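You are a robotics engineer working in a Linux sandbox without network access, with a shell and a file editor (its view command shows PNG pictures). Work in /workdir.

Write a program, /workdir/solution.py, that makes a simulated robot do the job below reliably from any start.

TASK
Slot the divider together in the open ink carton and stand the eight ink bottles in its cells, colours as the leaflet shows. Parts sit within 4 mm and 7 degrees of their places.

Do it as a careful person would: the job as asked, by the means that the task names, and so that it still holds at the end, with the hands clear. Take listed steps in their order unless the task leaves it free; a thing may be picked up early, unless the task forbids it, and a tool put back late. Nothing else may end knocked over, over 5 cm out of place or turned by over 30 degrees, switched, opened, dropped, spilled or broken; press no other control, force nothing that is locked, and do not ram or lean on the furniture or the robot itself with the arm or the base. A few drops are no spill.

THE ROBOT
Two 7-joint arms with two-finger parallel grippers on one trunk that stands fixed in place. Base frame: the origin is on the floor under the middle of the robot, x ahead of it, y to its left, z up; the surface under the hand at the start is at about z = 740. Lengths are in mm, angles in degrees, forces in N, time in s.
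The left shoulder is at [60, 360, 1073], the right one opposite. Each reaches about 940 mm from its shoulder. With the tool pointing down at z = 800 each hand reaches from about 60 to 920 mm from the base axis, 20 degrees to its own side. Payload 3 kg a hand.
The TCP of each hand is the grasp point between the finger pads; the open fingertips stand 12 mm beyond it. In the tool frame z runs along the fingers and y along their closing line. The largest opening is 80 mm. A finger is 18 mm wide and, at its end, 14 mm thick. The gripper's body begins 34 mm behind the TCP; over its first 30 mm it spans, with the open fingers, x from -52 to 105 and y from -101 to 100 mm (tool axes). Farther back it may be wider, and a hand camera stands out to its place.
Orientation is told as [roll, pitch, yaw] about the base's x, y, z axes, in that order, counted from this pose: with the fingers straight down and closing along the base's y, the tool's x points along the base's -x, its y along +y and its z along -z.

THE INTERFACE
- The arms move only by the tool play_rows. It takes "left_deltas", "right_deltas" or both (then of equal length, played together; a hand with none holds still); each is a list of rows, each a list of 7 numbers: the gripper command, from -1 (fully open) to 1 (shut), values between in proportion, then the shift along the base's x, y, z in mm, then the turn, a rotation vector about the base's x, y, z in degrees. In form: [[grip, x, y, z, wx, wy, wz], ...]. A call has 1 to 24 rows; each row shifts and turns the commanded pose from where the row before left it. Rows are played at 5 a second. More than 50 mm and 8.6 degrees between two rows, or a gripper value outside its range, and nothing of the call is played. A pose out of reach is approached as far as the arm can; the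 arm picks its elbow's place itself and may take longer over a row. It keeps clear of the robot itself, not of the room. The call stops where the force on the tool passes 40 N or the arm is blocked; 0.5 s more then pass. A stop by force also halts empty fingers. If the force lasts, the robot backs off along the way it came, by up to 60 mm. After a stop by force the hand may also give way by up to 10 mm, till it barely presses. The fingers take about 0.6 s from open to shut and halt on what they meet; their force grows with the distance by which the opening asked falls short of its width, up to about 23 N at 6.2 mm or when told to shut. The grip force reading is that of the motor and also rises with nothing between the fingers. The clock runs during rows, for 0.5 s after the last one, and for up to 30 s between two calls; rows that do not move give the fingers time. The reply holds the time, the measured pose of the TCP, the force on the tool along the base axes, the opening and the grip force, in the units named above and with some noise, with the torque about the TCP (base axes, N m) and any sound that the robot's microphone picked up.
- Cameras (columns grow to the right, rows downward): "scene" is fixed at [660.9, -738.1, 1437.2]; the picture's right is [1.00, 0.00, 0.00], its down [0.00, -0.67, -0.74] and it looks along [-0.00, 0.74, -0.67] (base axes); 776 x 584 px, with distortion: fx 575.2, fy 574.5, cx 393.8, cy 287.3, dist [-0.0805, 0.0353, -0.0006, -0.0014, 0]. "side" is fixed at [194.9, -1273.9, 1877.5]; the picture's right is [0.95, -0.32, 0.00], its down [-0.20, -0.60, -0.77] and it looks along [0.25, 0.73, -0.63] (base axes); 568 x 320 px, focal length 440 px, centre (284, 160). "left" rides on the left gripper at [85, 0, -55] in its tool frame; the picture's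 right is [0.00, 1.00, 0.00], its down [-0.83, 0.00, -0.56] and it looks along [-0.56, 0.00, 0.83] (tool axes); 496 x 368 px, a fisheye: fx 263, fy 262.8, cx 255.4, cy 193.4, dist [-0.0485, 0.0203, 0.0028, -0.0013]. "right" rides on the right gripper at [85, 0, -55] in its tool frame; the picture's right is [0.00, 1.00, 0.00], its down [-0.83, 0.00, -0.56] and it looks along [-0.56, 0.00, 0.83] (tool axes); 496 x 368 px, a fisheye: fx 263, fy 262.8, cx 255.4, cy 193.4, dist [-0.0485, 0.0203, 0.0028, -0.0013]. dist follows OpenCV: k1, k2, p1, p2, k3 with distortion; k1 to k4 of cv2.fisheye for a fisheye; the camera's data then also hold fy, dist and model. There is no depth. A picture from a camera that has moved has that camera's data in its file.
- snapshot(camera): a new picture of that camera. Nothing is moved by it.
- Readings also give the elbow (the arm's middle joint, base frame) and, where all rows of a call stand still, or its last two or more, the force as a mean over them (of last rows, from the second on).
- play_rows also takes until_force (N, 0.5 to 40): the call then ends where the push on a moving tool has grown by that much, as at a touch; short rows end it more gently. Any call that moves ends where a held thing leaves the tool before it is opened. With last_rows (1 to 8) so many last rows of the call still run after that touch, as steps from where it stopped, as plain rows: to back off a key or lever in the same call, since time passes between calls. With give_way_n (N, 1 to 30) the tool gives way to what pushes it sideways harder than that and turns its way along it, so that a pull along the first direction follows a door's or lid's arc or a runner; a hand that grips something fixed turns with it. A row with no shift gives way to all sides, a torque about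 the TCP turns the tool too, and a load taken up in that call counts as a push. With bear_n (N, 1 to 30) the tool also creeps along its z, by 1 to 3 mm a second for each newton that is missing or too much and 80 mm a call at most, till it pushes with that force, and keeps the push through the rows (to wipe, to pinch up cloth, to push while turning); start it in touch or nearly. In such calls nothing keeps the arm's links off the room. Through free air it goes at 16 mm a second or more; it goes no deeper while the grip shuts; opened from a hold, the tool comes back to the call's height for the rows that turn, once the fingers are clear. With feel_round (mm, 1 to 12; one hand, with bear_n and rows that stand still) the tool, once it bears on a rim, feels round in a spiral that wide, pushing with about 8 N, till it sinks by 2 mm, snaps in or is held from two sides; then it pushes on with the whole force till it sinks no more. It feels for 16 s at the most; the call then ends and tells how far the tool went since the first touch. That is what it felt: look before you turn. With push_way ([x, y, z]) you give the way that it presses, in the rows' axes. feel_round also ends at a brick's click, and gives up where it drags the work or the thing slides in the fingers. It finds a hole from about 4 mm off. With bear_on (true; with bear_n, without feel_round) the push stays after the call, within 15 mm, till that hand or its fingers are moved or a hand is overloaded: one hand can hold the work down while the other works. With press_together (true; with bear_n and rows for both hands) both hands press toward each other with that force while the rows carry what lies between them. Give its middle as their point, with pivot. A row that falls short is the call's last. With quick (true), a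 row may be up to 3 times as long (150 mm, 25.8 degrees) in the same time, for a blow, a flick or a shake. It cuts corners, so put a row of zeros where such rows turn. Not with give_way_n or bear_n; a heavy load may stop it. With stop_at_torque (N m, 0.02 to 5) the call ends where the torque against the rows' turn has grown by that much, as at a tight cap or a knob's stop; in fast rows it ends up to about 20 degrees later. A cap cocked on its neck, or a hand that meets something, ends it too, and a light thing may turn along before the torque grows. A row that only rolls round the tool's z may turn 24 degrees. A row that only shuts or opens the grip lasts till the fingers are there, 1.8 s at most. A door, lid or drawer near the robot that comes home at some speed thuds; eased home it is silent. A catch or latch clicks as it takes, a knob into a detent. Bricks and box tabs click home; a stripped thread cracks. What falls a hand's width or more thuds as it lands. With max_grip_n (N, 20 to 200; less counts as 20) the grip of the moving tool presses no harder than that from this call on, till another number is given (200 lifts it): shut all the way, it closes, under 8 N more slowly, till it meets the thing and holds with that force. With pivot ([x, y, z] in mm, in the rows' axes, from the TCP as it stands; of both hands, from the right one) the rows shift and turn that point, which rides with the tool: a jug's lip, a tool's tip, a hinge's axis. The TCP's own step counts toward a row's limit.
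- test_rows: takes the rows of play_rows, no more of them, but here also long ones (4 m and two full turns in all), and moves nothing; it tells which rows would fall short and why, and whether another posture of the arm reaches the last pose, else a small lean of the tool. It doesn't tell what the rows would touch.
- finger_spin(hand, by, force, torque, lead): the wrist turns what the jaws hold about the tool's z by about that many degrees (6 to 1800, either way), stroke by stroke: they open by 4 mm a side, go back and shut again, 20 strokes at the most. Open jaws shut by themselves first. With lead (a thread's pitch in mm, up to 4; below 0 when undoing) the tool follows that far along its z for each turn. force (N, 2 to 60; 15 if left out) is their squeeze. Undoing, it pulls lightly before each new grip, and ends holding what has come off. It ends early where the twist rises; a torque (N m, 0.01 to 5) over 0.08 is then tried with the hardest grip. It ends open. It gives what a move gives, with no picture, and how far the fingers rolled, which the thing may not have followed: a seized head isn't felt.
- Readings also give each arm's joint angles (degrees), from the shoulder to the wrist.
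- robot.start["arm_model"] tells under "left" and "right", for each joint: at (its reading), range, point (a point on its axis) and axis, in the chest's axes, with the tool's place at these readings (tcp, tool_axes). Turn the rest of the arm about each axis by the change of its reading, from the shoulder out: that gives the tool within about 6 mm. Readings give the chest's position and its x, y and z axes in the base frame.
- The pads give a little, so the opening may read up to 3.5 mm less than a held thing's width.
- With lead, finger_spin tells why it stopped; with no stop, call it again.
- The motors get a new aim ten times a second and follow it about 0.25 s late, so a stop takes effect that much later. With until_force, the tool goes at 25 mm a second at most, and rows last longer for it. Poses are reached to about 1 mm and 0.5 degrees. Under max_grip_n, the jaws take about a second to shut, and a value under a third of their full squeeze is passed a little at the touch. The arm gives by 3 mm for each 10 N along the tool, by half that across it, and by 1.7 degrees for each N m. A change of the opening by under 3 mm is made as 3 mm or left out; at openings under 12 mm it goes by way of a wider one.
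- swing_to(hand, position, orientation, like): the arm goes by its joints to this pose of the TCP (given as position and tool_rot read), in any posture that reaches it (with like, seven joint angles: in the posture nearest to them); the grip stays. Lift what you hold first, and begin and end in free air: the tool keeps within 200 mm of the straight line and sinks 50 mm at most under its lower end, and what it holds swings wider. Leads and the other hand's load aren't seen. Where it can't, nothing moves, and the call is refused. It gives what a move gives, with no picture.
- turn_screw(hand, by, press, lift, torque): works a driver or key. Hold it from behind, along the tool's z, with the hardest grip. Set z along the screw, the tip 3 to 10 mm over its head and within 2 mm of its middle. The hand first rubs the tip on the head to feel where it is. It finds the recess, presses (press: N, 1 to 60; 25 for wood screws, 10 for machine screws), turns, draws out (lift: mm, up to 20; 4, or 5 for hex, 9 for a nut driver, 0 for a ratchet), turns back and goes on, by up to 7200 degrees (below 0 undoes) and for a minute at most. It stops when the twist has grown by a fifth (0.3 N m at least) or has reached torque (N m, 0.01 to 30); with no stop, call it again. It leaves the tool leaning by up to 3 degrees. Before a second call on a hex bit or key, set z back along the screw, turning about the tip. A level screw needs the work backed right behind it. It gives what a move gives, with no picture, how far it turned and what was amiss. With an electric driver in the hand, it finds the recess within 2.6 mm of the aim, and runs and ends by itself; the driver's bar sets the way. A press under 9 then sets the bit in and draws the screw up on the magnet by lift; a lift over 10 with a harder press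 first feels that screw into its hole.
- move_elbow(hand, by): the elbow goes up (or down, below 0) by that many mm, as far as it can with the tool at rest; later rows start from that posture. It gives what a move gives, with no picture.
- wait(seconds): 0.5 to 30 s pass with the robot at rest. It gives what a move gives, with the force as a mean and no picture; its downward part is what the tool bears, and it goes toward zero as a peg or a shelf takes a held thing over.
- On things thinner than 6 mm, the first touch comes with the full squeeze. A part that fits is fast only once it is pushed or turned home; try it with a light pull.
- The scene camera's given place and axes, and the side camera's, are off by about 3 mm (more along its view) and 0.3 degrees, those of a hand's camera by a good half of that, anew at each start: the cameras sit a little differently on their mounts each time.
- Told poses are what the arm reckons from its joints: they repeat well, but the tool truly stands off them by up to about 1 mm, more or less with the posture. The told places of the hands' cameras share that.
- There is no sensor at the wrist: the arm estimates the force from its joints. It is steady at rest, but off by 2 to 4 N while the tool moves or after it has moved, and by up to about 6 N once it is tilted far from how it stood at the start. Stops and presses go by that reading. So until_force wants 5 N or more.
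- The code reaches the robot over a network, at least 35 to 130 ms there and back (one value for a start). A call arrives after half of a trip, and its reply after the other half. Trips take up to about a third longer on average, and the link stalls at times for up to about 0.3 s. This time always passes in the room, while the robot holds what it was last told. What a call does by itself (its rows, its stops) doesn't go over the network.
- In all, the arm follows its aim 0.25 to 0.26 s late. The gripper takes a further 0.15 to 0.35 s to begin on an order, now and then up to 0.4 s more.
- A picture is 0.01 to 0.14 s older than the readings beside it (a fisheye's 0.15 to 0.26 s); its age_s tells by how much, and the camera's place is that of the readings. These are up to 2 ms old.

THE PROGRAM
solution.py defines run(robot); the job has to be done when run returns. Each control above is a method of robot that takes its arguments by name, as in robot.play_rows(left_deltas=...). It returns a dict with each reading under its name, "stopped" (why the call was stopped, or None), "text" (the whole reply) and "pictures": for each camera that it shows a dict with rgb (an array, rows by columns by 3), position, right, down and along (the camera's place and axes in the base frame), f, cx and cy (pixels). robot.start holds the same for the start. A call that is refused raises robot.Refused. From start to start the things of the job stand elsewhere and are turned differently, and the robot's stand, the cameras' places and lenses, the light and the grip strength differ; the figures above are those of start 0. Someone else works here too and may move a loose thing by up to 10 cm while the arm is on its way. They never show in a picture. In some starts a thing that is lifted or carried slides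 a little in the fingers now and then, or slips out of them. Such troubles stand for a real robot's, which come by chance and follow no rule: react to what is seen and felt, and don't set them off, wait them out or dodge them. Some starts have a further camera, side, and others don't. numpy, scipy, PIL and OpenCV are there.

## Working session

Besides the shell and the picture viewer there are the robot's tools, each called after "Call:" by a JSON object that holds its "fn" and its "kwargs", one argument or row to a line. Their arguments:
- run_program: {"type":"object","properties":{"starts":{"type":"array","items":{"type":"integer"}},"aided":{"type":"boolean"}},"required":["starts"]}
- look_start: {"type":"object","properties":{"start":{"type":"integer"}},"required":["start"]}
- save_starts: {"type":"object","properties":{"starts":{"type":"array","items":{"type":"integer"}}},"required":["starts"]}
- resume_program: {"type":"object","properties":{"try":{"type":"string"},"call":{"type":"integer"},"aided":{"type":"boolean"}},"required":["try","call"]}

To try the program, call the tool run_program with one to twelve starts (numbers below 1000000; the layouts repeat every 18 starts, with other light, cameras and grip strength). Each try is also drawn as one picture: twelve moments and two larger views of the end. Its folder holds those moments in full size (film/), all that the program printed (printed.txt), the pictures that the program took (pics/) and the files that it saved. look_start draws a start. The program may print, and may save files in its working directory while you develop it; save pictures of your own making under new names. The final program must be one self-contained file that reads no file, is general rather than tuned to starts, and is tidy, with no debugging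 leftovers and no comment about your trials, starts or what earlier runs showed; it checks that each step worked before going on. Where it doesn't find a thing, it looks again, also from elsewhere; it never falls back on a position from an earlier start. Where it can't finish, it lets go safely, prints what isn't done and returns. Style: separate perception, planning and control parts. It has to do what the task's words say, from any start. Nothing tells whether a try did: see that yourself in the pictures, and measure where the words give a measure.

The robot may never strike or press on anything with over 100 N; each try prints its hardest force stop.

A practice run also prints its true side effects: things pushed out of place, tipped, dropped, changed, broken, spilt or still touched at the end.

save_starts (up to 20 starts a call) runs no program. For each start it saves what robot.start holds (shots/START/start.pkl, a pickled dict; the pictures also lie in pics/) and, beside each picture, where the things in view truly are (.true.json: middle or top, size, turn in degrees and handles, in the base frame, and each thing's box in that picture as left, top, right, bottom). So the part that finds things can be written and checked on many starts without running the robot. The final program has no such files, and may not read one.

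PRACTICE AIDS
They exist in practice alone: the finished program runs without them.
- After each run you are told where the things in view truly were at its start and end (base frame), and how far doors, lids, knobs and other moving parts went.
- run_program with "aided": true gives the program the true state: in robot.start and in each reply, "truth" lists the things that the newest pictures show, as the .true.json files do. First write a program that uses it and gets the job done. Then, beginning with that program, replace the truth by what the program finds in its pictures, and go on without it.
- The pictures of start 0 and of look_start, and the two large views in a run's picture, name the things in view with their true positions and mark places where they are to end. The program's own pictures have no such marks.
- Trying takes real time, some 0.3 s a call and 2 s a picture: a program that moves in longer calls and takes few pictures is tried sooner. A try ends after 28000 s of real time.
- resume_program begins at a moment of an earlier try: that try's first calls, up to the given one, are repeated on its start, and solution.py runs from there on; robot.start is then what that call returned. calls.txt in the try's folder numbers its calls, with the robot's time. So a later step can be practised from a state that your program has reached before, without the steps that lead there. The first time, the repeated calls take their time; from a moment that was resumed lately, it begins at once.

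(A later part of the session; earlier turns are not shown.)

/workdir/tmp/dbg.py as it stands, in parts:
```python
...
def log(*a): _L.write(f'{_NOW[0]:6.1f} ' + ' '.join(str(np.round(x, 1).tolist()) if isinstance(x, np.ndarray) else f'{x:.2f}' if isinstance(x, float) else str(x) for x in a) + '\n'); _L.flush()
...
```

Call:
{"fn": "run_program", "kwargs": {
  "starts": [37,40,41,43,47,50],
  "aided": true
}}

```text
start 37: the program ran to its end; ended at 623 s after 491 calls; force stops 0; side effects: none; picture: runs/017_start37/film.png
truly, at the start (base frame, mm): open ink carton middle [473.0, -111.0, 767.0], turned 48.0 degrees; long divider strip middle [763.0, 183.0, 772.0], turned -51.0 degrees; short divider strip middle [646.0, 89.0, 772.0], turned -51.0 degrees; short divider strip middle [685.0, 120.0, 772.0], turned -51.0 degrees; short divider strip middle [724.0, 152.0, 772.0], turned -51.0 degrees; black stencil ink bottle middle [769.0, -101.0, 783.0], turned -67.0 degrees; black stencil ink bottle middle [689.0, -394.0, 783.0], turned -158.0 degrees; blue stencil ink bottle middle [638.0, -245.0, 783.0], turned -8.0 degrees; blue stencil ink bottle middle [745.0, -183.0, 783.0], turned 90.0 degrees; red stencil ink bottle middle [650.0, -31.0, 783.0], turned -136.0 degrees; red stencil ink bottle middle [625.0, -105.0, 783.0], turned -161.0 degrees; green stencil ink bottle middle [622.0, -398.0, 783.0], turned -37.0 degrees; green stencil ink bottle middle [671.0, -177.0, 783.0], turned 25.0 degrees; strip rack middle [705.0, 136.0, 751.0], turned -51.0 degrees
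truly, at the end (base frame, mm): open ink carton middle [475.0, -111.0, 767.0], turned 48.0 degrees; long divider strip middle [485.0, -120.0, 745.0], turned -132.0 degrees; short divider strip middle [765.0, 182.0, 772.0], turned 129.0 degrees; short divider strip middle [475.0, -112.0, 771.0], turned -42.0 degrees; short divider strip middle [501.0, -82.0, 771.0], turned -41.0 degrees; black stencil ink bottle middle [769.0, -101.0, 783.0], turned -67.0 degrees; black stencil ink bottle middle [689.0, -394.0, 783.0], turned -158.0 degrees; blue stencil ink bottle middle [638.0, -245.0, 783.0], turned -8.0 degrees; blue stencil ink bottle middle [745.0, -183.0, 783.0], turned 90.0 degrees; red stencil ink bottle middle [650.0, -31.0, 783.0], turned -136.0 degrees; red stencil ink bottle middle [625.0, -105.0, 783.0], turned -161.0 degrees; green stencil ink bottle middle [622.0, -398.0, 783.0], turned -37.0 degrees; green stencil ink bottle middle [671.0, -177.0, 783.0], turned 25.0 degrees
the short strip slipped out of the left hand; looking round again
the short strip stands 5 mm proud; looking round again
no clear way found for the left arm; looking round again
the short strip stands 5 mm proud; looking round again
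no clear way found for the left arm; looking round again
not done: short strip, green bottle, red bottle, blue bottle, black bottle, blue bottle, black bottle, green bottle, red bottle

start 40: the program ran to its end; ended at 517 s after 377 calls; force stops 0; side effects: ink cross0 is still touched; picture: runs/017_start40/film.png
truly, at the start (base frame, mm): open ink carton middle [719.0, 61.0, 767.0], turned 86.0 degrees; long divider strip middle [599.0, 218.0, 772.0], turned -93.0 degrees; short divider strip middle [450.0, 225.0, 772.0], turned -93.0 degrees; short divider strip middle [499.0, 222.0, 772.0], turned -93.0 degrees; short divider strip middle [549.0, 220.0, 772.0], turned -93.0 degrees; black stencil ink bottle middle [478.0, -72.0, 783.0], turned 38.0 degrees; black stencil ink bottle middle [625.0, -147.0, 783.0], turned -1.0 degrees; blue stencil ink bottle middle [593.0, -270.0, 783.0], turned -79.0 degrees; blue stencil ink bottle middle [802.0, -373.0, 783.0], turned 150.0 degrees; red stencil ink bottle middle [627.0, -44.0, 783.0], turned 3.0 degrees; red stencil ink bottle middle [708.0, -292.0, 783.0], turned -34.0 degrees; green stencil ink bottle middle [538.0, -516.0, 783.0], turned 111.0 degrees; green stencil ink bottle middle [422.0, -255.0, 783.0], turned -80.0 degrees; strip rack middle [524.0, 221.0, 751.0], turned -93.0 degrees; ink pack leaflet middle [908.0, -3.0, 873.0], turned -90.0 degrees
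truly, at the end (base frame, mm): open ink carton middle [719.0, 62.0, 767.0], turned 86.0 degrees; long divider strip middle [719.0, 62.0, 768.0], turned -94.0 degrees; short divider strip middle [386.0, -555.0, 1007.0], turned 160.0 degrees; short divider strip middle [497.0, 222.0, 772.0], turned -93.0 degrees; short divider strip middle [547.0, 219.0, 772.0], turned -93.0 degrees; black stencil ink bottle middle [478.0, -72.0, 783.0], turned 38.0 degrees; black stencil ink bottle middle [625.0, -147.0, 783.0], turned -1.0 degrees; blue stencil ink bottle middle [593.0, -270.0, 783.0], turned -79.0 degrees; blue stencil ink bottle middle [802.0, -373.0, 783.0], turned 150.0 degrees; red stencil ink bottle middle [627.0, -44.0, 783.0], turned 3.0 degrees; red stencil ink bottle middle [708.0, -292.0, 783.0], turned -34.0 degrees; green stencil ink bottle middle [538.0, -516.0, 783.0], turned 111.0 degrees; green stencil ink bottle middle [422.0, -255.0, 783.0], turned -80.0 degrees
the short strip slipped out of the left hand; looking round again
the left hand missed the short strip; looking round again
the left hand missed the short strip; looking round again
no spot found for the short strip; looking round again
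no spot found for the short strip; looking round again
no spot found for the short strip
not done: short strip, short strip, short strip, green bottle, red bottle, blue bottle, black bottle, blue bottle, black bottle, green bottle, red bottle

start 41: the program ran to its end; ended at 539 s after 402 calls; force stops 0; side effects: none; picture: runs/017_start41/film.png
truly, at the start (base frame, mm): open ink carton middle [417.0, -261.0, 767.0], turned 146.0 degrees; long divider strip middle [640.0, 144.0, 772.0], turned -100.0 degrees; short divider strip middle [492.0, 169.0, 772.0], turned -100.0 degrees; short divider strip middle [541.0, 161.0, 772.0], turned -100.0 degrees; short divider strip middle [590.0, 152.0, 772.0], turned -100.0 degrees; black stencil ink bottle middle [658.0, -327.0, 783.0], turned 26.0 degrees; black stencil ink bottle middle [449.0, -89.0, 783.0], turned -53.0 degrees; blue stencil ink bottle middle [695.0, -86.0, 783.0], turned -174.0 degrees; blue stencil ink bottle middle [555.0, -360.0, 783.0], turned -142.0 degrees; red stencil ink bottle middle [629.0, -125.0, 783.0], turned -149.0 degrees; red stencil ink bottle middle [547.0, -447.0, 783.0], turned 26.0 degrees; green stencil ink bottle middle [719.0, -499.0, 783.0], turned -134.0 degrees; green stencil ink bottle middle [534.0, 30.0, 783.0], turned -9.0 degrees; strip rack middle [566.0, 157.0, 751.0], turned -100.0 degrees; ink pack leaflet middle [897.0, -53.0, 873.0], turned -89.0 degrees
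truly, at the end (base frame, mm): open ink carton middle [415.0, -259.0, 767.0], turned 146.0 degrees; long divider strip middle [414.0, -259.0, 768.0], turned -34.0 degrees; short divider strip middle [415.0, -259.0, 768.0], turned -124.0 degrees; short divider strip middle [382.0, -237.0, 768.0], turned -124.0 degrees; short divider strip middle [447.0, -281.0, 768.0], turned -124.0 degrees; black stencil ink bottle middle [658.0, -327.0, 783.0], turned 26.0 degrees; black stencil ink bottle middle [449.0, -89.0, 783.0], turned -53.0 degrees; blue stencil ink bottle middle [695.0, -86.0, 783.0], turned -174.0 degrees; blue stencil ink bottle middle [555.0, -360.0, 783.0], turned -142.0 degrees; red stencil ink bottle middle [629.0, -125.0, 783.0], turned -149.0 degrees; red stencil ink bottle middle [547.0, -447.0, 783.0], turned 26.0 degrees; green stencil ink bottle middle [719.0, -499.0, 783.0], turned -134.0 degrees; green stencil ink bottle middle [534.0, 30.0, 783.0], turned -9.0 degrees
the short strip slipped out of the left hand; looking round again
no spot found for the short strip; looking round again
the short strip slipped out of the right hand; looking round again
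harness time cap

start 43: the program ran to its end; ended at 385 s after 279 calls; force stops 0; side effects: ink cross0 is still touched; picture: runs/017_start43/film.png
truly, at the start (base frame, mm): open ink carton middle [437.0, -46.0, 767.0], turned -92.0 degrees; long divider strip middle [713.0, 259.0, 772.0], turned -94.0 degrees; short divider strip middle [564.0, 269.0, 772.0], turned -94.0 degrees; short divider strip middle [614.0, 266.0, 772.0], turned -94.0 degrees; short divider strip middle [663.0, 262.0, 772.0], turned -94.0 degrees; black stencil ink bottle middle [351.0, -268.0, 783.0], turned -119.0 degrees; black stencil ink bottle middle [608.0, 43.0, 783.0], turned -135.0 degrees; blue stencil ink bottle middle [665.0, -123.0, 783.0], turned -152.0 degrees; blue stencil ink bottle middle [669.0, -202.0, 783.0], turned -142.0 degrees; red stencil ink bottle middle [683.0, -280.0, 783.0], turned -156.0 degrees; red stencil ink bottle middle [810.0, -331.0, 783.0], turned -133.0 degrees; green stencil ink bottle middle [612.0, -472.0, 783.0], turned -48.0 degrees; green stencil ink bottle middle [647.0, 137.0, 783.0], turned 84.0 degrees; strip rack middle [638.0, 264.0, 751.0], turned -94.0 degrees; ink pack leaflet middle [872.0, 83.0, 873.0], turned -85.0 degrees
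truly, at the end (base frame, mm): open ink carton middle [437.0, -46.0, 767.0], turned -92.0 degrees; long divider strip middle [437.0, -46.0, 768.0], turned -91.0 degrees; short divider strip middle [402.0, -560.0, 1016.0], turned -20.0 degrees; short divider strip middle [613.0, 266.0, 772.0], turned -94.0 degrees; short divider strip middle [663.0, 262.0, 772.0], turned -94.0 degrees; black stencil ink bottle middle [351.0, -268.0, 783.0], turned -119.0 degrees; black stencil ink bottle middle [608.0, 43.0, 783.0], turned -135.0 degrees; blue stencil ink bottle middle [665.0, -123.0, 783.0], turned -152.0 degrees; blue stencil ink bottle middle [669.0, -202.0, 783.0], turned -142.0 degrees; red stencil ink bottle middle [683.0, -280.0, 783.0], turned -156.0 degrees; red stencil ink bottle middle [810.0, -331.0, 783.0], turned -133.0 degrees; green stencil ink bottle middle [612.0, -472.0, 783.0], turned -48.0 degrees; green stencil ink bottle middle [647.0, 137.0, 783.0], turned 84.0 degrees
the short strip slipped out of the left hand; looking round again
no spot found for the short strip; looking round again
no spot found for the short strip; looking round again
no spot found for the short strip; looking round again
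no spot found for the short strip; looking round again
no spot found for the short strip
not done: short strip, short strip, short strip, green bottle, red bottle, blue bottle, black bottle, blue bottle, black bottle, green bottle, red bottle

start 47: the program ran to its end; ended at 395 s after 296 calls; force stops 0; side effects: ink cross1 is still touched; picture: runs/017_start47/film.png
truly, at the start (base frame, mm): open ink carton middle [696.0, 29.0, 767.0], turned 92.0 degrees; long divider strip middle [822.0, 247.0, 772.0], turned -83.0 degrees; short divider strip middle [673.0, 228.0, 772.0], turned -83.0 degrees; short divider strip middle [723.0, 234.0, 772.0], turned -83.0 degrees; short divider strip middle [773.0, 240.0, 772.0], turned -83.0 degrees; black stencil ink bottle middle [800.0, -246.0, 783.0], turned 38.0 degrees; black stencil ink bottle middle [807.0, -61.0, 783.0], turned 53.0 degrees; blue stencil ink bottle middle [675.0, -329.0, 783.0], turned -160.0 degrees; blue stencil ink bottle middle [846.0, 0.0, 783.0], turned 110.0 degrees; red stencil ink bottle middle [796.0, -162.0, 783.0], turned -74.0 degrees; red stencil ink bottle middle [765.0, -386.0, 783.0], turned -148.0 degrees; green stencil ink bottle middle [883.0, -437.0, 783.0], turned -79.0 degrees; green stencil ink bottle middle [621.0, -446.0, 783.0], turned 20.0 degrees; strip rack middle [748.0, 237.0, 751.0], turned -83.0 degrees
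truly, at the end (base frame, mm): open ink carton middle [697.0, 29.0, 767.0], turned 92.0 degrees; long divider strip middle [698.0, 29.0, 768.0], turned -88.0 degrees; short divider strip middle [698.0, 29.0, 768.0], turned 2.0 degrees; short divider strip middle [417.0, -567.0, 1010.0], turned 160.0 degrees; short divider strip middle [770.0, 238.0, 772.0], turned -83.0 degrees; black stencil ink bottle middle [800.0, -246.0, 783.0], turned 38.0 degrees; black stencil ink bottle middle [807.0, -61.0, 783.0], turned 53.0 degrees; blue stencil ink bottle middle [675.0, -329.0, 783.0], turned -160.0 degrees; blue stencil ink bottle middle [846.0, 0.0, 783.0], turned 110.0 degrees; red stencil ink bottle middle [796.0, -162.0, 783.0], turned -74.0 degrees; red stencil ink bottle middle [765.0, -386.0, 783.0], turned -148.0 degrees; green stencil ink bottle middle [883.0, -437.0, 783.0], turned -79.0 degrees; green stencil ink bottle middle [621.0, -446.0, 783.0], turned 20.0 degrees
the short strip slipped out of the left hand; looking round again
no spot found for the short strip; looking round again
no spot found for the short strip; looking round again
no spot found for the short strip; looking round again
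no spot found for the short strip; looking round again
no spot found for the short strip
not done: short strip, short strip, green bottle, red bottle, blue bottle, black bottle, blue bottle, black bottle, green bottle, red bottle

start 50: the program ran to its end; ended at 445 s after 299 calls; force stops 0; side effects: none; picture: runs/017_start50/film.png
truly, at the start (base frame, mm): open ink carton middle [645.0, -47.0, 767.0], turned -6.0 degrees; long divider strip middle [589.0, 166.0, 772.0], turned -123.0 degrees; short divider strip middle [463.0, 247.0, 772.0], turned -123.0 degrees; short divider strip middle [505.0, 220.0, 772.0], turned -123.0 degrees; short divider strip middle [547.0, 193.0, 772.0], turned -123.0 degrees; black stencil ink bottle middle [515.0, 42.0, 783.0], turned -95.0 degrees; black stencil ink bottle middle [675.0, -430.0, 783.0], turned -65.0 degrees; blue stencil ink bottle middle [900.0, -301.0, 783.0], turned -110.0 degrees; blue stencil ink bottle middle [592.0, -264.0, 783.0], turned 135.0 degrees; red stencil ink bottle middle [653.0, -528.0, 783.0], turned 12.0 degrees; red stencil ink bottle middle [703.0, -196.0, 783.0], turned 61.0 degrees; green stencil ink bottle middle [577.0, -392.0, 783.0], turned 121.0 degrees; green stencil ink bottle middle [843.0, -414.0, 783.0], turned -100.0 degrees; strip rack middle [526.0, 206.0, 751.0], turned -123.0 degrees; ink pack leaflet middle [895.0, -31.0, 873.0], turned -91.0 degrees
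truly, at the end (base frame, mm): open ink carton middle [646.0, -46.0, 767.0], turned -5.0 degrees; long divider strip middle [646.0, -46.0, 768.0], turned 175.0 degrees; short divider strip middle [686.0, -50.0, 768.0], turned -97.0 degrees; short divider strip middle [646.0, -46.0, 768.0], turned 85.0 degrees; short divider strip middle [606.0, -43.0, 768.0], turned 85.0 degrees; black stencil ink bottle middle [515.0, 42.0, 783.0], turned -95.0 degrees; black stencil ink bottle middle [675.0, -430.0, 783.0], turned -65.0 degrees; blue stencil ink bottle middle [900.0, -301.0, 783.0], turned -110.0 degrees; blue stencil ink bottle middle [592.0, -264.0, 783.0], turned 135.0 degrees; red stencil ink bottle middle [653.0, -528.0, 783.0], turned 12.0 degrees; red stencil ink bottle middle [703.0, -196.0, 783.0], turned 61.0 degrees; green stencil ink bottle middle [577.0, -392.0, 783.0], turned 121.0 degrees; green stencil ink bottle middle [843.0, -414.0, 783.0], turned -100.0 degrees; ink pack leaflet middle [895.0, -31.0, 873.0], turned -91.0 degrees; strip rack middle [525.0, 207.0, 751.0], turned -123.0 degrees
the short strip slipped out of the left hand; looking round again
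harness time cap
```

```bash
cd /workdir && cat > tmp/lg.sh <<'E'
#!/bin/sh
# lg.sh rundir [from-pattern] : condensed log
grep -vE "  pic |mount |  track (carton|rack) 0\.[3-9][0-9] \[|  held " runs/$1/log.txt | sed -E 's/(carto|rack|leafl) [-0-9,]+ y[-0-9]+; //g; s/(red b|green|blue |black) [-0-9,]+ y[-0-9]+(; |$)//g; s/divider //' | awk -v p="${2:-.}" '$0~p{f=1} f' | cut -c1-${3:-230}
E
chmod +x tmp/lg.sh; tmp/lg.sh 017_start37; echo; tmp/lg.sh 017_start43 INJ | head -20
```

```text
   0.0 plan {1: 8}
  31.9   TRUTH long  [763, 183, 772] y-51 t0; short [646, 89, 772] y-51 t0; short [685, 120, 772] y-51 t0; short [724, 152, 772] y-51 t0
  38.7 SURVEY missing [] long  762,183 y129 err [-1.2, 0.0, -1.0] tilt 0; short 723,152 y129 err [-1.1, -0.4, -1.0] tilt 0; short 684,120 y129 err [-0.9, 0.1, -1.0] tilt 0; short 645,89 y129 err [-0.8, -0.3, -1.0] tilt 0
  38.7 TAKE long strip left cost 4 [762, 183, 792] y-51 p0 r0 -> [474, -112, 788] y-132 p0 r0
  53.9   grasped 2.60
  70.7   touch 6 [0.1, 0.3, 4.1]
  70.7   lower True [0.1, 0.3, 0.1]
  80.2   seated long strip True 0.65 [-0.0, 0.0, 0.0] err [0.0, -0.8, -1.1] tilt 0
  80.2 TAKE short strip left cost 1 [645, 88, 792] y-51 p0 r0 -> [473, -112, 804] y-42 p0 r0
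  94.2   grasped 2.20
  98.9   STOP INJECTED: the held thing left the tool since grasp 4.70 [-121.5, -141.9, 97.4]
  98.9 PRINT the short strip slipped out of the left hand; looking round again
 104.3   TRUTH long  [473, -111, 768] y-132 t0; short [569, 4, 741] y-49 t90; short [685, 120, 772] y-51 t0; short [724, 151, 772] y-51 t0
 149.2   seated short strip False 0.17 [-2.2, 0.0, 0.0] 
 149.2   seated short strip False 0.14 [-2.2, -0.0, 0.0] 
 149.2   seated short strip False 0.13 [-2.3, -0.0, 0.0] 
 149.2   seated green bottle False 0.17 [-3.3, -3.7, 0.0] 
 149.2   seated red bottle False 0.09 [-3.1, -3.1, 0.0] 
 149.2   seated blue bottle False 0.12 [1.3, -5.2, 0.0] 
 149.2   seated black bottle False 0.13 [-0.1, -0.2, 0.0] 
 149.2   seated blue bottle False 0.22 [5.4, -1.3, 0.0] 
 149.2   seated black bottle False 0.15 [2.8, -1.5, 0.0] 
 149.2   seated green bottle False 0.15 [-4.3, -1.9, 0.0] 
 149.2   seated red bottle False 0.22 [3.5, -1.2, 0.0] 
 181.0 SURVEY missing [] short 723,151 y129 err [-1.4, 0.3, -1.0] tilt 0; short 684,120 y129 err [-1.3, -0.2, -1.0] tilt 0; short 569,3 y-50 FALLEN z742 t89 err [-0.1, -0.7, 0.8] tilt 90
 181.0 TAKE short strip right cost 56 [551, 25, 758] y131 p30 r1 -> [496, -24, 974] y-11 p13 r49
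 187.7   track short strip 0.74 [0.1, 0.6, 0.0] 0.09 err [0.0, -0.2, 0.8] tilt 90
 196.3   touch 6 [-0.9, 1.7, 4.8]
 198.8   grasped 46.60
 198.8   aside None None
 198.8 HAND OVER
 219.6   grasped 2.60
 223.0   handed over 2.60 err [-1.2, -1.1, 0.9] tilt 43
 226.3   aside [761, 183, 747] y129 p0 r0 True
 235.4   touch 6 [0.5, 0.4, 4.8]
 235.4   lower True [0.5, 0.4, 0.8]
 242.9   TRUTH long  [473, -111, 768] y-132 t0; short [764, 183, 772] y129 t1; short [685, 120, 772] y-51 t0; short [724, 152, 772] y-51 t0
 280.4 SURVEY missing [] short 762,184 y129 err [-2.2, 0.6, -1.0] tilt 1; short 723,152 y129 err [-0.9, -0.1, -1.0] tilt 0; short 684,120 y129 err [-0.6, 0.2, -1.0] tilt 0
 280.4 TAKE short strip left cost 1 [684, 120, 792] y-51 p0 r0 -> [473, -113, 804] y-42 p0 r0
 280.4   cannot follow left hand would fall short: row 6, 7 (row 6: joint 1 at its end (1 is at the shoulder); short by 17.0 mm and 0.0 degrees; another posture of the arm reaches the last pose) ['[705, 134, 889] y-150 p15 r0', '[
 280.4   cannot follow left hand would fall short: row 8, 9 (row 8: joint 1 at its end (1 is at the shoulder); short by 17.0 mm and 0.0 degrees; another posture of the arm reaches the last pose) ['[705, 134, 889] y-150 p15 r0', '[
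 280.4   cannot follow left hand would fall short: row 8, 9 (row 8: joint 1 at its end (1 is at the shoulder); short by 17.0 mm and 0.0 degrees; another posture of the arm reaches the last pose) ['[705, 134, 889] y-150 p15 r0', '[
 280.4   cannot follow left hand would fall short: row 8, 9 (row 8: joint 1 at its end (1 is at the shoulder); short by 17.0 mm and 0.0 degrees; another posture of the arm reaches the last pose) ['[705, 134, 889] y-150 p15 r0', '[
 280.4   REFUSED
 280.4 TAKE short strip left cost 1 [723, 152, 792] y-51 p0 r0 -> [473, -113, 804] y-42 p0 r0
 280.4   cannot follow left hand would fall short: row 6, 7 (row 6: joint 1 at its end (1 is at the shoulder); short by 17.0 mm and 0.0 degrees; another posture of the arm reaches the last pose) ['[705, 134, 889] y-150 p15 r0', '[
 280.4   cannot follow left hand would fall short: row 8, 9 (row 8: joint 1 at its end (1 is at the shoulder); short by 17.0 mm and 0.0 degrees; another posture of the arm reaches the last pose) ['[705, 134, 889] y-150 p15 r0', '[
 280.4   cannot follow left hand would fall short: row 8, 9 (row 8: joint 1 at its end (1 is at the shoulder); short by 17.0 mm and 0.0 degrees; another posture of the arm reaches the last pose) ['[705, 134, 889] y-150 p15 r0', '[
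 280.4   cannot follow left hand would fall short: row 8, 9 (row 8: joint 1 at its end (1 is at the shoulder); short by 17.0 mm and 0.0 degrees; another posture of the arm reaches the last pose) ['[705, 134, 889] y-150 p15 r0', '[
 280.4   REFUSED
 280.4 TAKE short strip left cost 1 [762, 184, 792] y-51 p0 r0 -> [473, -113, 804] y-42 p0 r0
 280.4   cannot follow left hand would fall short: row 7, 8 (row 7: joint 1 at its end (1 is at the shoulder); short by 17.0 mm and 0.0 degrees; another posture of the arm reaches the last pose) ['[705, 134, 889] y-150 p15 r0', '[
 280.4   cannot follow left hand would fall short: row 9, 10 (row 9: joint 1 at its end (1 is at the shoulder); short by 17.0 mm and 0.0 degrees; another posture of the arm reaches the last pose) ['[705, 134, 889] y-150 p15 r0', '
 280.4   cannot follow left hand would fall short: row 9, 10 (row 9: joint 1 at its end (1 is at the shoulder); short by 17.0 mm and 0.0 degrees; another posture of the arm reaches the last pose) ['[705, 134, 889] y-150 p15 r0', '
 280.4   cannot follow left hand would fall short: row 9, 10 (row 9: joint 1 at its end (1 is at the shoulder); short by 17.0 mm and 0.0 degrees; another posture of the arm reaches the last pose) ['[705, 134, 889] y-150 p15 r0', '
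 280.4   REFUSED
 280.4 TAKE short strip left cost 8 [684, 120, 792] y-51 p10 r0 -> [473, -113, 806] y-42 p10 r-0
 280.4   cannot follow left hand would fall short: row 6, 7 (row 6: joint 1 at its end (1 is at the shoulder); short by 79.0 mm and 2.0 degrees; another posture of the arm reaches the last pose) ['[705, 134, 889] y-150 p15 r0', '[
 280.4   cannot follow left hand would fall short: row 8, 9 (row 8: joint 1 at its end (1 is at the shoulder); short by 79.0 mm and 2.0 degrees; another posture of the arm reaches the last pose) ['[705, 134, 889] y-150 p15 r0', '[
 280.4   cannot follow left hand would fall short: row 8, 9 (row 8: joint 1 at its end (1 is at the shoulder); short by 79.0 mm and 2.0 degrees; another posture of the arm reaches the last pose) ['[705, 134, 889] y-150 p15 r0', '[
 280.4   cannot follow left hand would fall short: row 8, 9 (row 8: joint 1 at its end (1 is at the shoulder); short by 79.0 mm and 2.0 degrees; another posture of the arm reaches the last pose) ['[705, 134, 889] y-150 p15 r0', '[
 280.4   REFUSED
 280.4 TAKE short strip left cost 8 [684, 120, 792] y-51 p-10 r0 -> [473, -113, 806] y-42 p-10 r0
 296.1   grasped 2.20
 309.2   lower True [0.2, -0.3, 0.7]
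 318.8   touch 6 [0.0, -0.6, 10.4]
 320.9   touch 15 [0.2, -0.5, 10.3]
 322.7 PRINT the short strip stands 5 mm proud; looking round again
 329.2   TRUTH long  [484, -120, 745] y-132 t90; short [764, 183, 772] y129 t0; short [474, -112, 771] y-42 t0; short [724, 152, 772] y-51 t0
 368.4   cannot follow left hand would fall short: row 1 (row 1: joint 1 at its end (1 is at the shoulder); short by 107.0 mm and 20.0 degrees; another posture of the arm reaches the last pose) ['[705, 132, 889] y-150 p15 r-0', '[
 368.4   cannot follow left hand would fall short: row 2, 3 (row 2: joint 1 at its end (1 is at the shoulder); short by 107.0 mm and 20.0 degrees; another posture of the arm reaches the last pose) ['[705, 132, 889] y-150 p15 r-0',
 368.4   cannot follow left hand would fall short: row 2, 3 (row 2: joint 1 at its end (1 is at the shoulder); short by 85.0 mm and 16.0 degrees; another posture of the arm reaches the last pose) ['[705, 132, 889] y-150 p15 r-0', 
 368.4   cannot follow left hand would fall short: row 2, 3 (row 2: joint 1 at its end (1 is at the shoulder); short by 83.0 mm and 15.0 degrees; another posture of the arm reaches the last pose) ['[705, 132, 889] y-150 p15 r-0', 
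 368.4   cannot follow left hand would fall short: row 1 (row 1: joint 1 at its end (1 is at the shoulder); short by 104.0 mm and 18.0 degrees; another posture of the arm reaches the last pose) ['[705, 132, 889] y-150 p15 r-0', '[
 368.4   cannot follow left hand would fall short: row 2, 3 (row 2: joint 1 at its end (1 is at the shoulder); short by 104.0 mm and 18.0 degrees; another posture of the arm reaches the last pose) ['[705, 132, 889] y-150 p15 r-0',
 368.4   cannot follow left hand would fall short: row 2, 3 (row 2: joint 1 at its end (1 is at the shoulder); short by 78.0 mm and 14.0 degrees; another posture of the arm reaches the last pose) ['[705, 132, 889] y-150 p15 r-0', 
 368.4   cannot follow left hand would fall short: row 2, 3 (row 2: joint 1 at its end (1 is at the shoulder); short by 76.0 mm and 13.0 degrees; another posture of the arm reaches the last pose) ['[705, 132, 889] y-150 p15 r-0', 
 384.6   seated short strip True 0.61 [-0.6, -0.0, 0.0] err [0.4, -0.1, -4.3] tilt 0
 384.6   seated short strip False 0.22 [-3.1, -0.0, 0.0] 
 384.6   seated short strip False 0.18 [1.3, 0.0, 0.0] 
 384.6   seated green bottle False 0.13 [1.3, 1.7, 0.0] 
 384.6   seated red bottle False 0.13 [1.2, 1.9, 0.0] 
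 384.6   seated blue bottle False 0.26 [2.5, 3.7, 0.0] 
 384.6   seated black bottle False 0.21 [-0.6, 1.9, 0.0] 
 384.6   seated blue bottle False 0.13 [-3.1, -1.6, 0.0] 
 384.6   seated black bottle False 0.13 [2.2, -1.7, 0.0] 
 384.6   seated green bottle False 0.11 [2.6, -4.8, 0.0] 
 384.6   seated red bottle False 0.13 [0.7, -1.7, 0.0] 
 384.6 SURVEY missing [] short 762,183 y129 err [-2.2, 0.4, -1.0] tilt 0; short 723,152 y129 err [-0.9, -0.2, -1.0] tilt 0
 384.6 TAKE short strip left cost 10 [723, 152, 792] y-51 p10 r0 -> [501, -83, 806] y-42 p10 r0
 396.5   grasped 2.20
 396.5   cannot follow left hand would fall short: row 2, 3 (row 2: joint 1 at its end (1 is at the shoulder); short by 37.0 mm and 1.0 degrees; another posture of the arm reaches the last pose) ['[723, 153, 890] y-51 p10 r-0', '[
 396.5   cannot follow left hand would fall short: row 3, 4, 5 (row 3: joint 1 at its end (1 is at the shoulder); short by 38.0 mm and 1.0 degrees; another posture of the arm reaches the last pose) ['[723, 153, 890] y-51 p10 r-0',
 396.5   cannot follow left hand would fall short: row 3, 4, 5 (row 3: joint 1 at its end (1 is at the shoulder); short by 5.0 mm and 0.0 degrees; another posture of the arm reaches the last pose) ['[723, 153, 890] y-51 p10 r-0', 
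 396.5   cannot follow left hand would fall short: row 3, 4, 5 (row 3: joint 1 at its end (1 is at the shoulder); short by 3.0 mm and 0.0 degrees; another posture of the arm reaches the last pose) ['[723, 153, 890] y-51 p10 r-0', 
 396.5 PRINT no clear way found for the left arm; looking round again
 404.1   TRUTH long  [484, -120, 745] y-132 t90; short [764, 183, 772] y129 t0; short [474, -112, 771] y-42 t0; short [482, 230, 1059] y0 t1
 429.1 SURVEY missing [] short 763,183 y129 err [-1.1, -0.0, -1.0] tilt 0
 436.6   aside [724, 152, 747] y129 p0 r0 True
 445.0   lower False [0.2, 0.4, 13.9]
 451.9   touch 6 [0.1, 0.4, 3.9]
 451.9   lower True [0.1, 0.4, -0.1]
 458.1   TRUTH long  [484, -120, 745] y-132 t90; short [764, 183, 772] y129 t0; short [474, -112, 771] y-42 t0; short [726, 151, 772] y-51 t0
 495.5 SURVEY missing [] short 762,183 y129 err [-1.8, 0.2, -1.0] tilt 0; short 723,152 y129 err [-2.6, 0.7, -1.0] tilt 0
 495.5 TAKE short strip left cost 8 [723, 152, 792] y-51 p-10 r0 -> [501, -83, 806] y-42 p-10 r0
 504.7   grasped 2.20
 518.0   lower True [-0.8, -0.3, -0.1]
 527.9   touch 6 [-0.3, -1.1, 10.4]
 529.9   touch 15 [-0.2, -1.2, 10.4]
 531.8 PRINT the short strip stands 5 mm proud; looking round again
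 537.5   TRUTH long  [485, -120, 745] y-132 t90; short [764, 183, 772] y129 t0; short [475, -112, 771] y-42 t0; short [501, -82, 771] y-41 t0
 575.8   cannot follow left hand would fall short: row 1 (row 1: joint 1 at its end (1 is at the shoulder); short by 106.0 mm and 20.0 degrees; another posture of the arm reaches the last pose) ['[706, 133, 888] y-150 p15 r-0', '[
 575.8   cannot follow left hand would fall short: row 2, 3 (row 2: joint 1 at its end (1 is at the shoulder); short by 106.0 mm and 20.0 degrees; another posture of the arm reaches the last pose) ['[706, 133, 888] y-150 p15 r-0',
 575.8   cannot follow left hand would fall short: row 2, 3 (row 2: joint 1 at its end (1 is at the shoulder); short by 84.0 mm and 15.0 degrees; another posture of the arm reaches the last pose) ['[706, 133, 888] y-150 p15 r-0', 
 575.8   cannot follow left hand would fall short: row 2, 3 (row 2: joint 1 at its end (1 is at the shoulder); short by 82.0 mm and 15.0 degrees; another posture of the arm reaches the last pose) ['[706, 133, 888] y-150 p15 r-0', 
 575.8   cannot follow left hand would fall short: row 1 (row 1: joint 1 at its end (1 is at the shoulder); short by 103.0 mm and 18.0 degrees; another posture of the arm reaches the last pose) ['[706, 133, 888] y-150 p15 r-0', '[
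 575.8   cannot follow left hand would fall short: row 2, 3 (row 2: joint 1 at its end (1 is at the shoulder); short by 103.0 mm and 18.0 degrees; another posture of the arm reaches the last pose) ['[706, 133, 888] y-150 p15 r-0',
 575.8   cannot follow left hand would fall short: row 2, 3 (row 2: joint 1 at its end (1 is at the shoulder); short by 78.0 mm and 13.0 degrees; another posture of the arm reaches the last pose) ['[706, 133, 888] y-150 p15 r-0', 
 575.8   cannot follow left hand would fall short: row 2, 3 (row 2: joint 1 at its end (1 is at the shoulder); short by 76.0 mm and 13.0 degrees; another posture of the arm reaches the last pose) ['[706, 133, 888] y-150 p15 r-0', 
 592.1   seated short strip True 0.66 [-1.0, -0.0, 0.0] err [1.2, 0.1, -4.1] tilt 0
 592.1   seated short strip False 0.17 [-1.5, 0.0, 0.0] 
 592.1   seated green bottle False 0.20 [-2.5, 1.1, 0.0] 
 592.1   seated red bottle False 0.13 [2.2, 1.6, 0.0] 
 592.1   seated blue bottle False 0.24 [2.6, 3.7, 0.0] 
 592.1   seated black bottle False 0.23 [-0.8, -0.1, 0.0] 
 592.1   seated blue bottle False 0.16 [-2.7, -1.3, 0.0] 
 592.1   seated black bottle False 0.19 [-1.7, -1.2, 0.0] 
 592.1   seated green bottle False 0.12 [2.7, -4.4, 0.0] 
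 592.1   seated red bottle False 0.13 [3.5, -1.0, 0.0] 
 592.1 SURVEY missing [] short 762,184 y129 err [-1.8, 0.7, -1.0] tilt 0
 592.1 TAKE short strip left cost 10 [762, 184, 792] y-51 p-10 r0 -> [448, -142, 806] y-42 p-10 r0
 605.1   grasped 2.20
 605.1   cannot follow left hand would fall short: row 3, 4 (row 3: joint 1 at its end (1 is at the shoulder); short by 14.0 mm and 0.0 degrees; another posture of the arm reaches the last pose) ['[763, 183, 890] y-51 p-10 r-0', '
 605.1   cannot follow left hand would fall short: row 4, 5, 6 (row 4: joint 1 at its end (1 is at the shoulder); short by 12.0 mm and 0.0 degrees; another posture of the arm reaches the last pose) ['[763, 183, 890] y-51 p-10 r-0'
 605.1   cannot follow left hand would fall short: row 4, 5, 6 (row 4: joint 1 at its end (1 is at the shoulder); short by 12.0 mm and 0.0 degrees; another posture of the arm reaches the last pose) ['[763, 183, 890] y-51 p-10 r-0'
 605.1   cannot follow left hand would fall short: row 4, 5, 6 (row 4: joint 1 at its end (1 is at the shoulder); short by 7.0 mm and 0.0 degrees; another posture of the arm reaches the last pose) ['[763, 183, 890] y-51 p-10 r-0',
 605.1 PRINT no clear way found for the left arm; looking round again
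 605.1   aside [762, 183, 747] y129 p0 r0 True
 615.9   touch 6 [0.4, -0.1, 4.5]
 615.9   lower True [0.4, -0.1, 0.5]
 622.8 PRINT not done: short strip, green bottle, red bottle, blue bottle, black bottle, blue bottle, black bottle, green bottle, red bottle
 622.8 END real 672.41 cpu 39.57

  98.7   STOP INJECTED: the held thing left the tool since grasp 6.10 [-98.5, -240.4, 97.5]
  98.7 PRINT the short strip slipped out of the left hand; looking round again
 103.9   TRUTH long  [437, -46, 768] y-91 t0; short [476, 68, 741] y-32 t90; short [613, 266, 772] y-94 t0; short [663, 262, 772] y-94 t0
 150.1   seated short strip False 0.13 [2.4, 0.0, 0.0] 
 150.1   seated short strip False 0.06 [-0.7, -0.0, 0.0] 
 150.1   seated short strip False 0.16 [2.3, 0.0, 0.0] 
 150.1   seated green bottle False 0.15 [0.1, 1.4, 0.0] 
 150.1   seated red bottle False 0.10 [2.0, 1.2, 0.0] 
 150.1   seated blue bottle False 0.17 [4.9, 1.6, 0.0] 
 150.1   seated black bottle False 0.18 [3.1, 1.1, 0.0] 
 150.1   seated blue bottle False 0.16 [-0.0, -0.9, 0.0] 
 150.1   seated black bottle False 0.10 [-0.6, -0.6, 0.0] 
 150.1   seated green bottle False 0.09 [-1.7, -1.8, 0.0] 
 150.1   seated red bottle False 0.19 [6.8, -0.6, 0.0] 
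 185.5 SURVEY missing [] short 664,260 y86 err [0.8, -1.7, -1.0] tilt 0; short 614,264 y86 err [0.9, -2.5, -1.0] tilt 0; short 477,67 y148 FALLEN z742 t88 err [0.5, -0.8, 1.4] tilt 90
 185.5 TAKE short strip left cost 47 [482, 76, 756] y-122 p-15 r-1 -> [480, 17, 965] y-90 p-52 r0
 204.1   track short strip 0.64 [-0.6, -1.2, 0.0] -0.25 err [-0.2, -1.9, 1.4] tilt 90
 216.9   touch 6 [0.9, 0.6, 5.1]
 219.8   grasped 74.90
 219.8   aside None None
```

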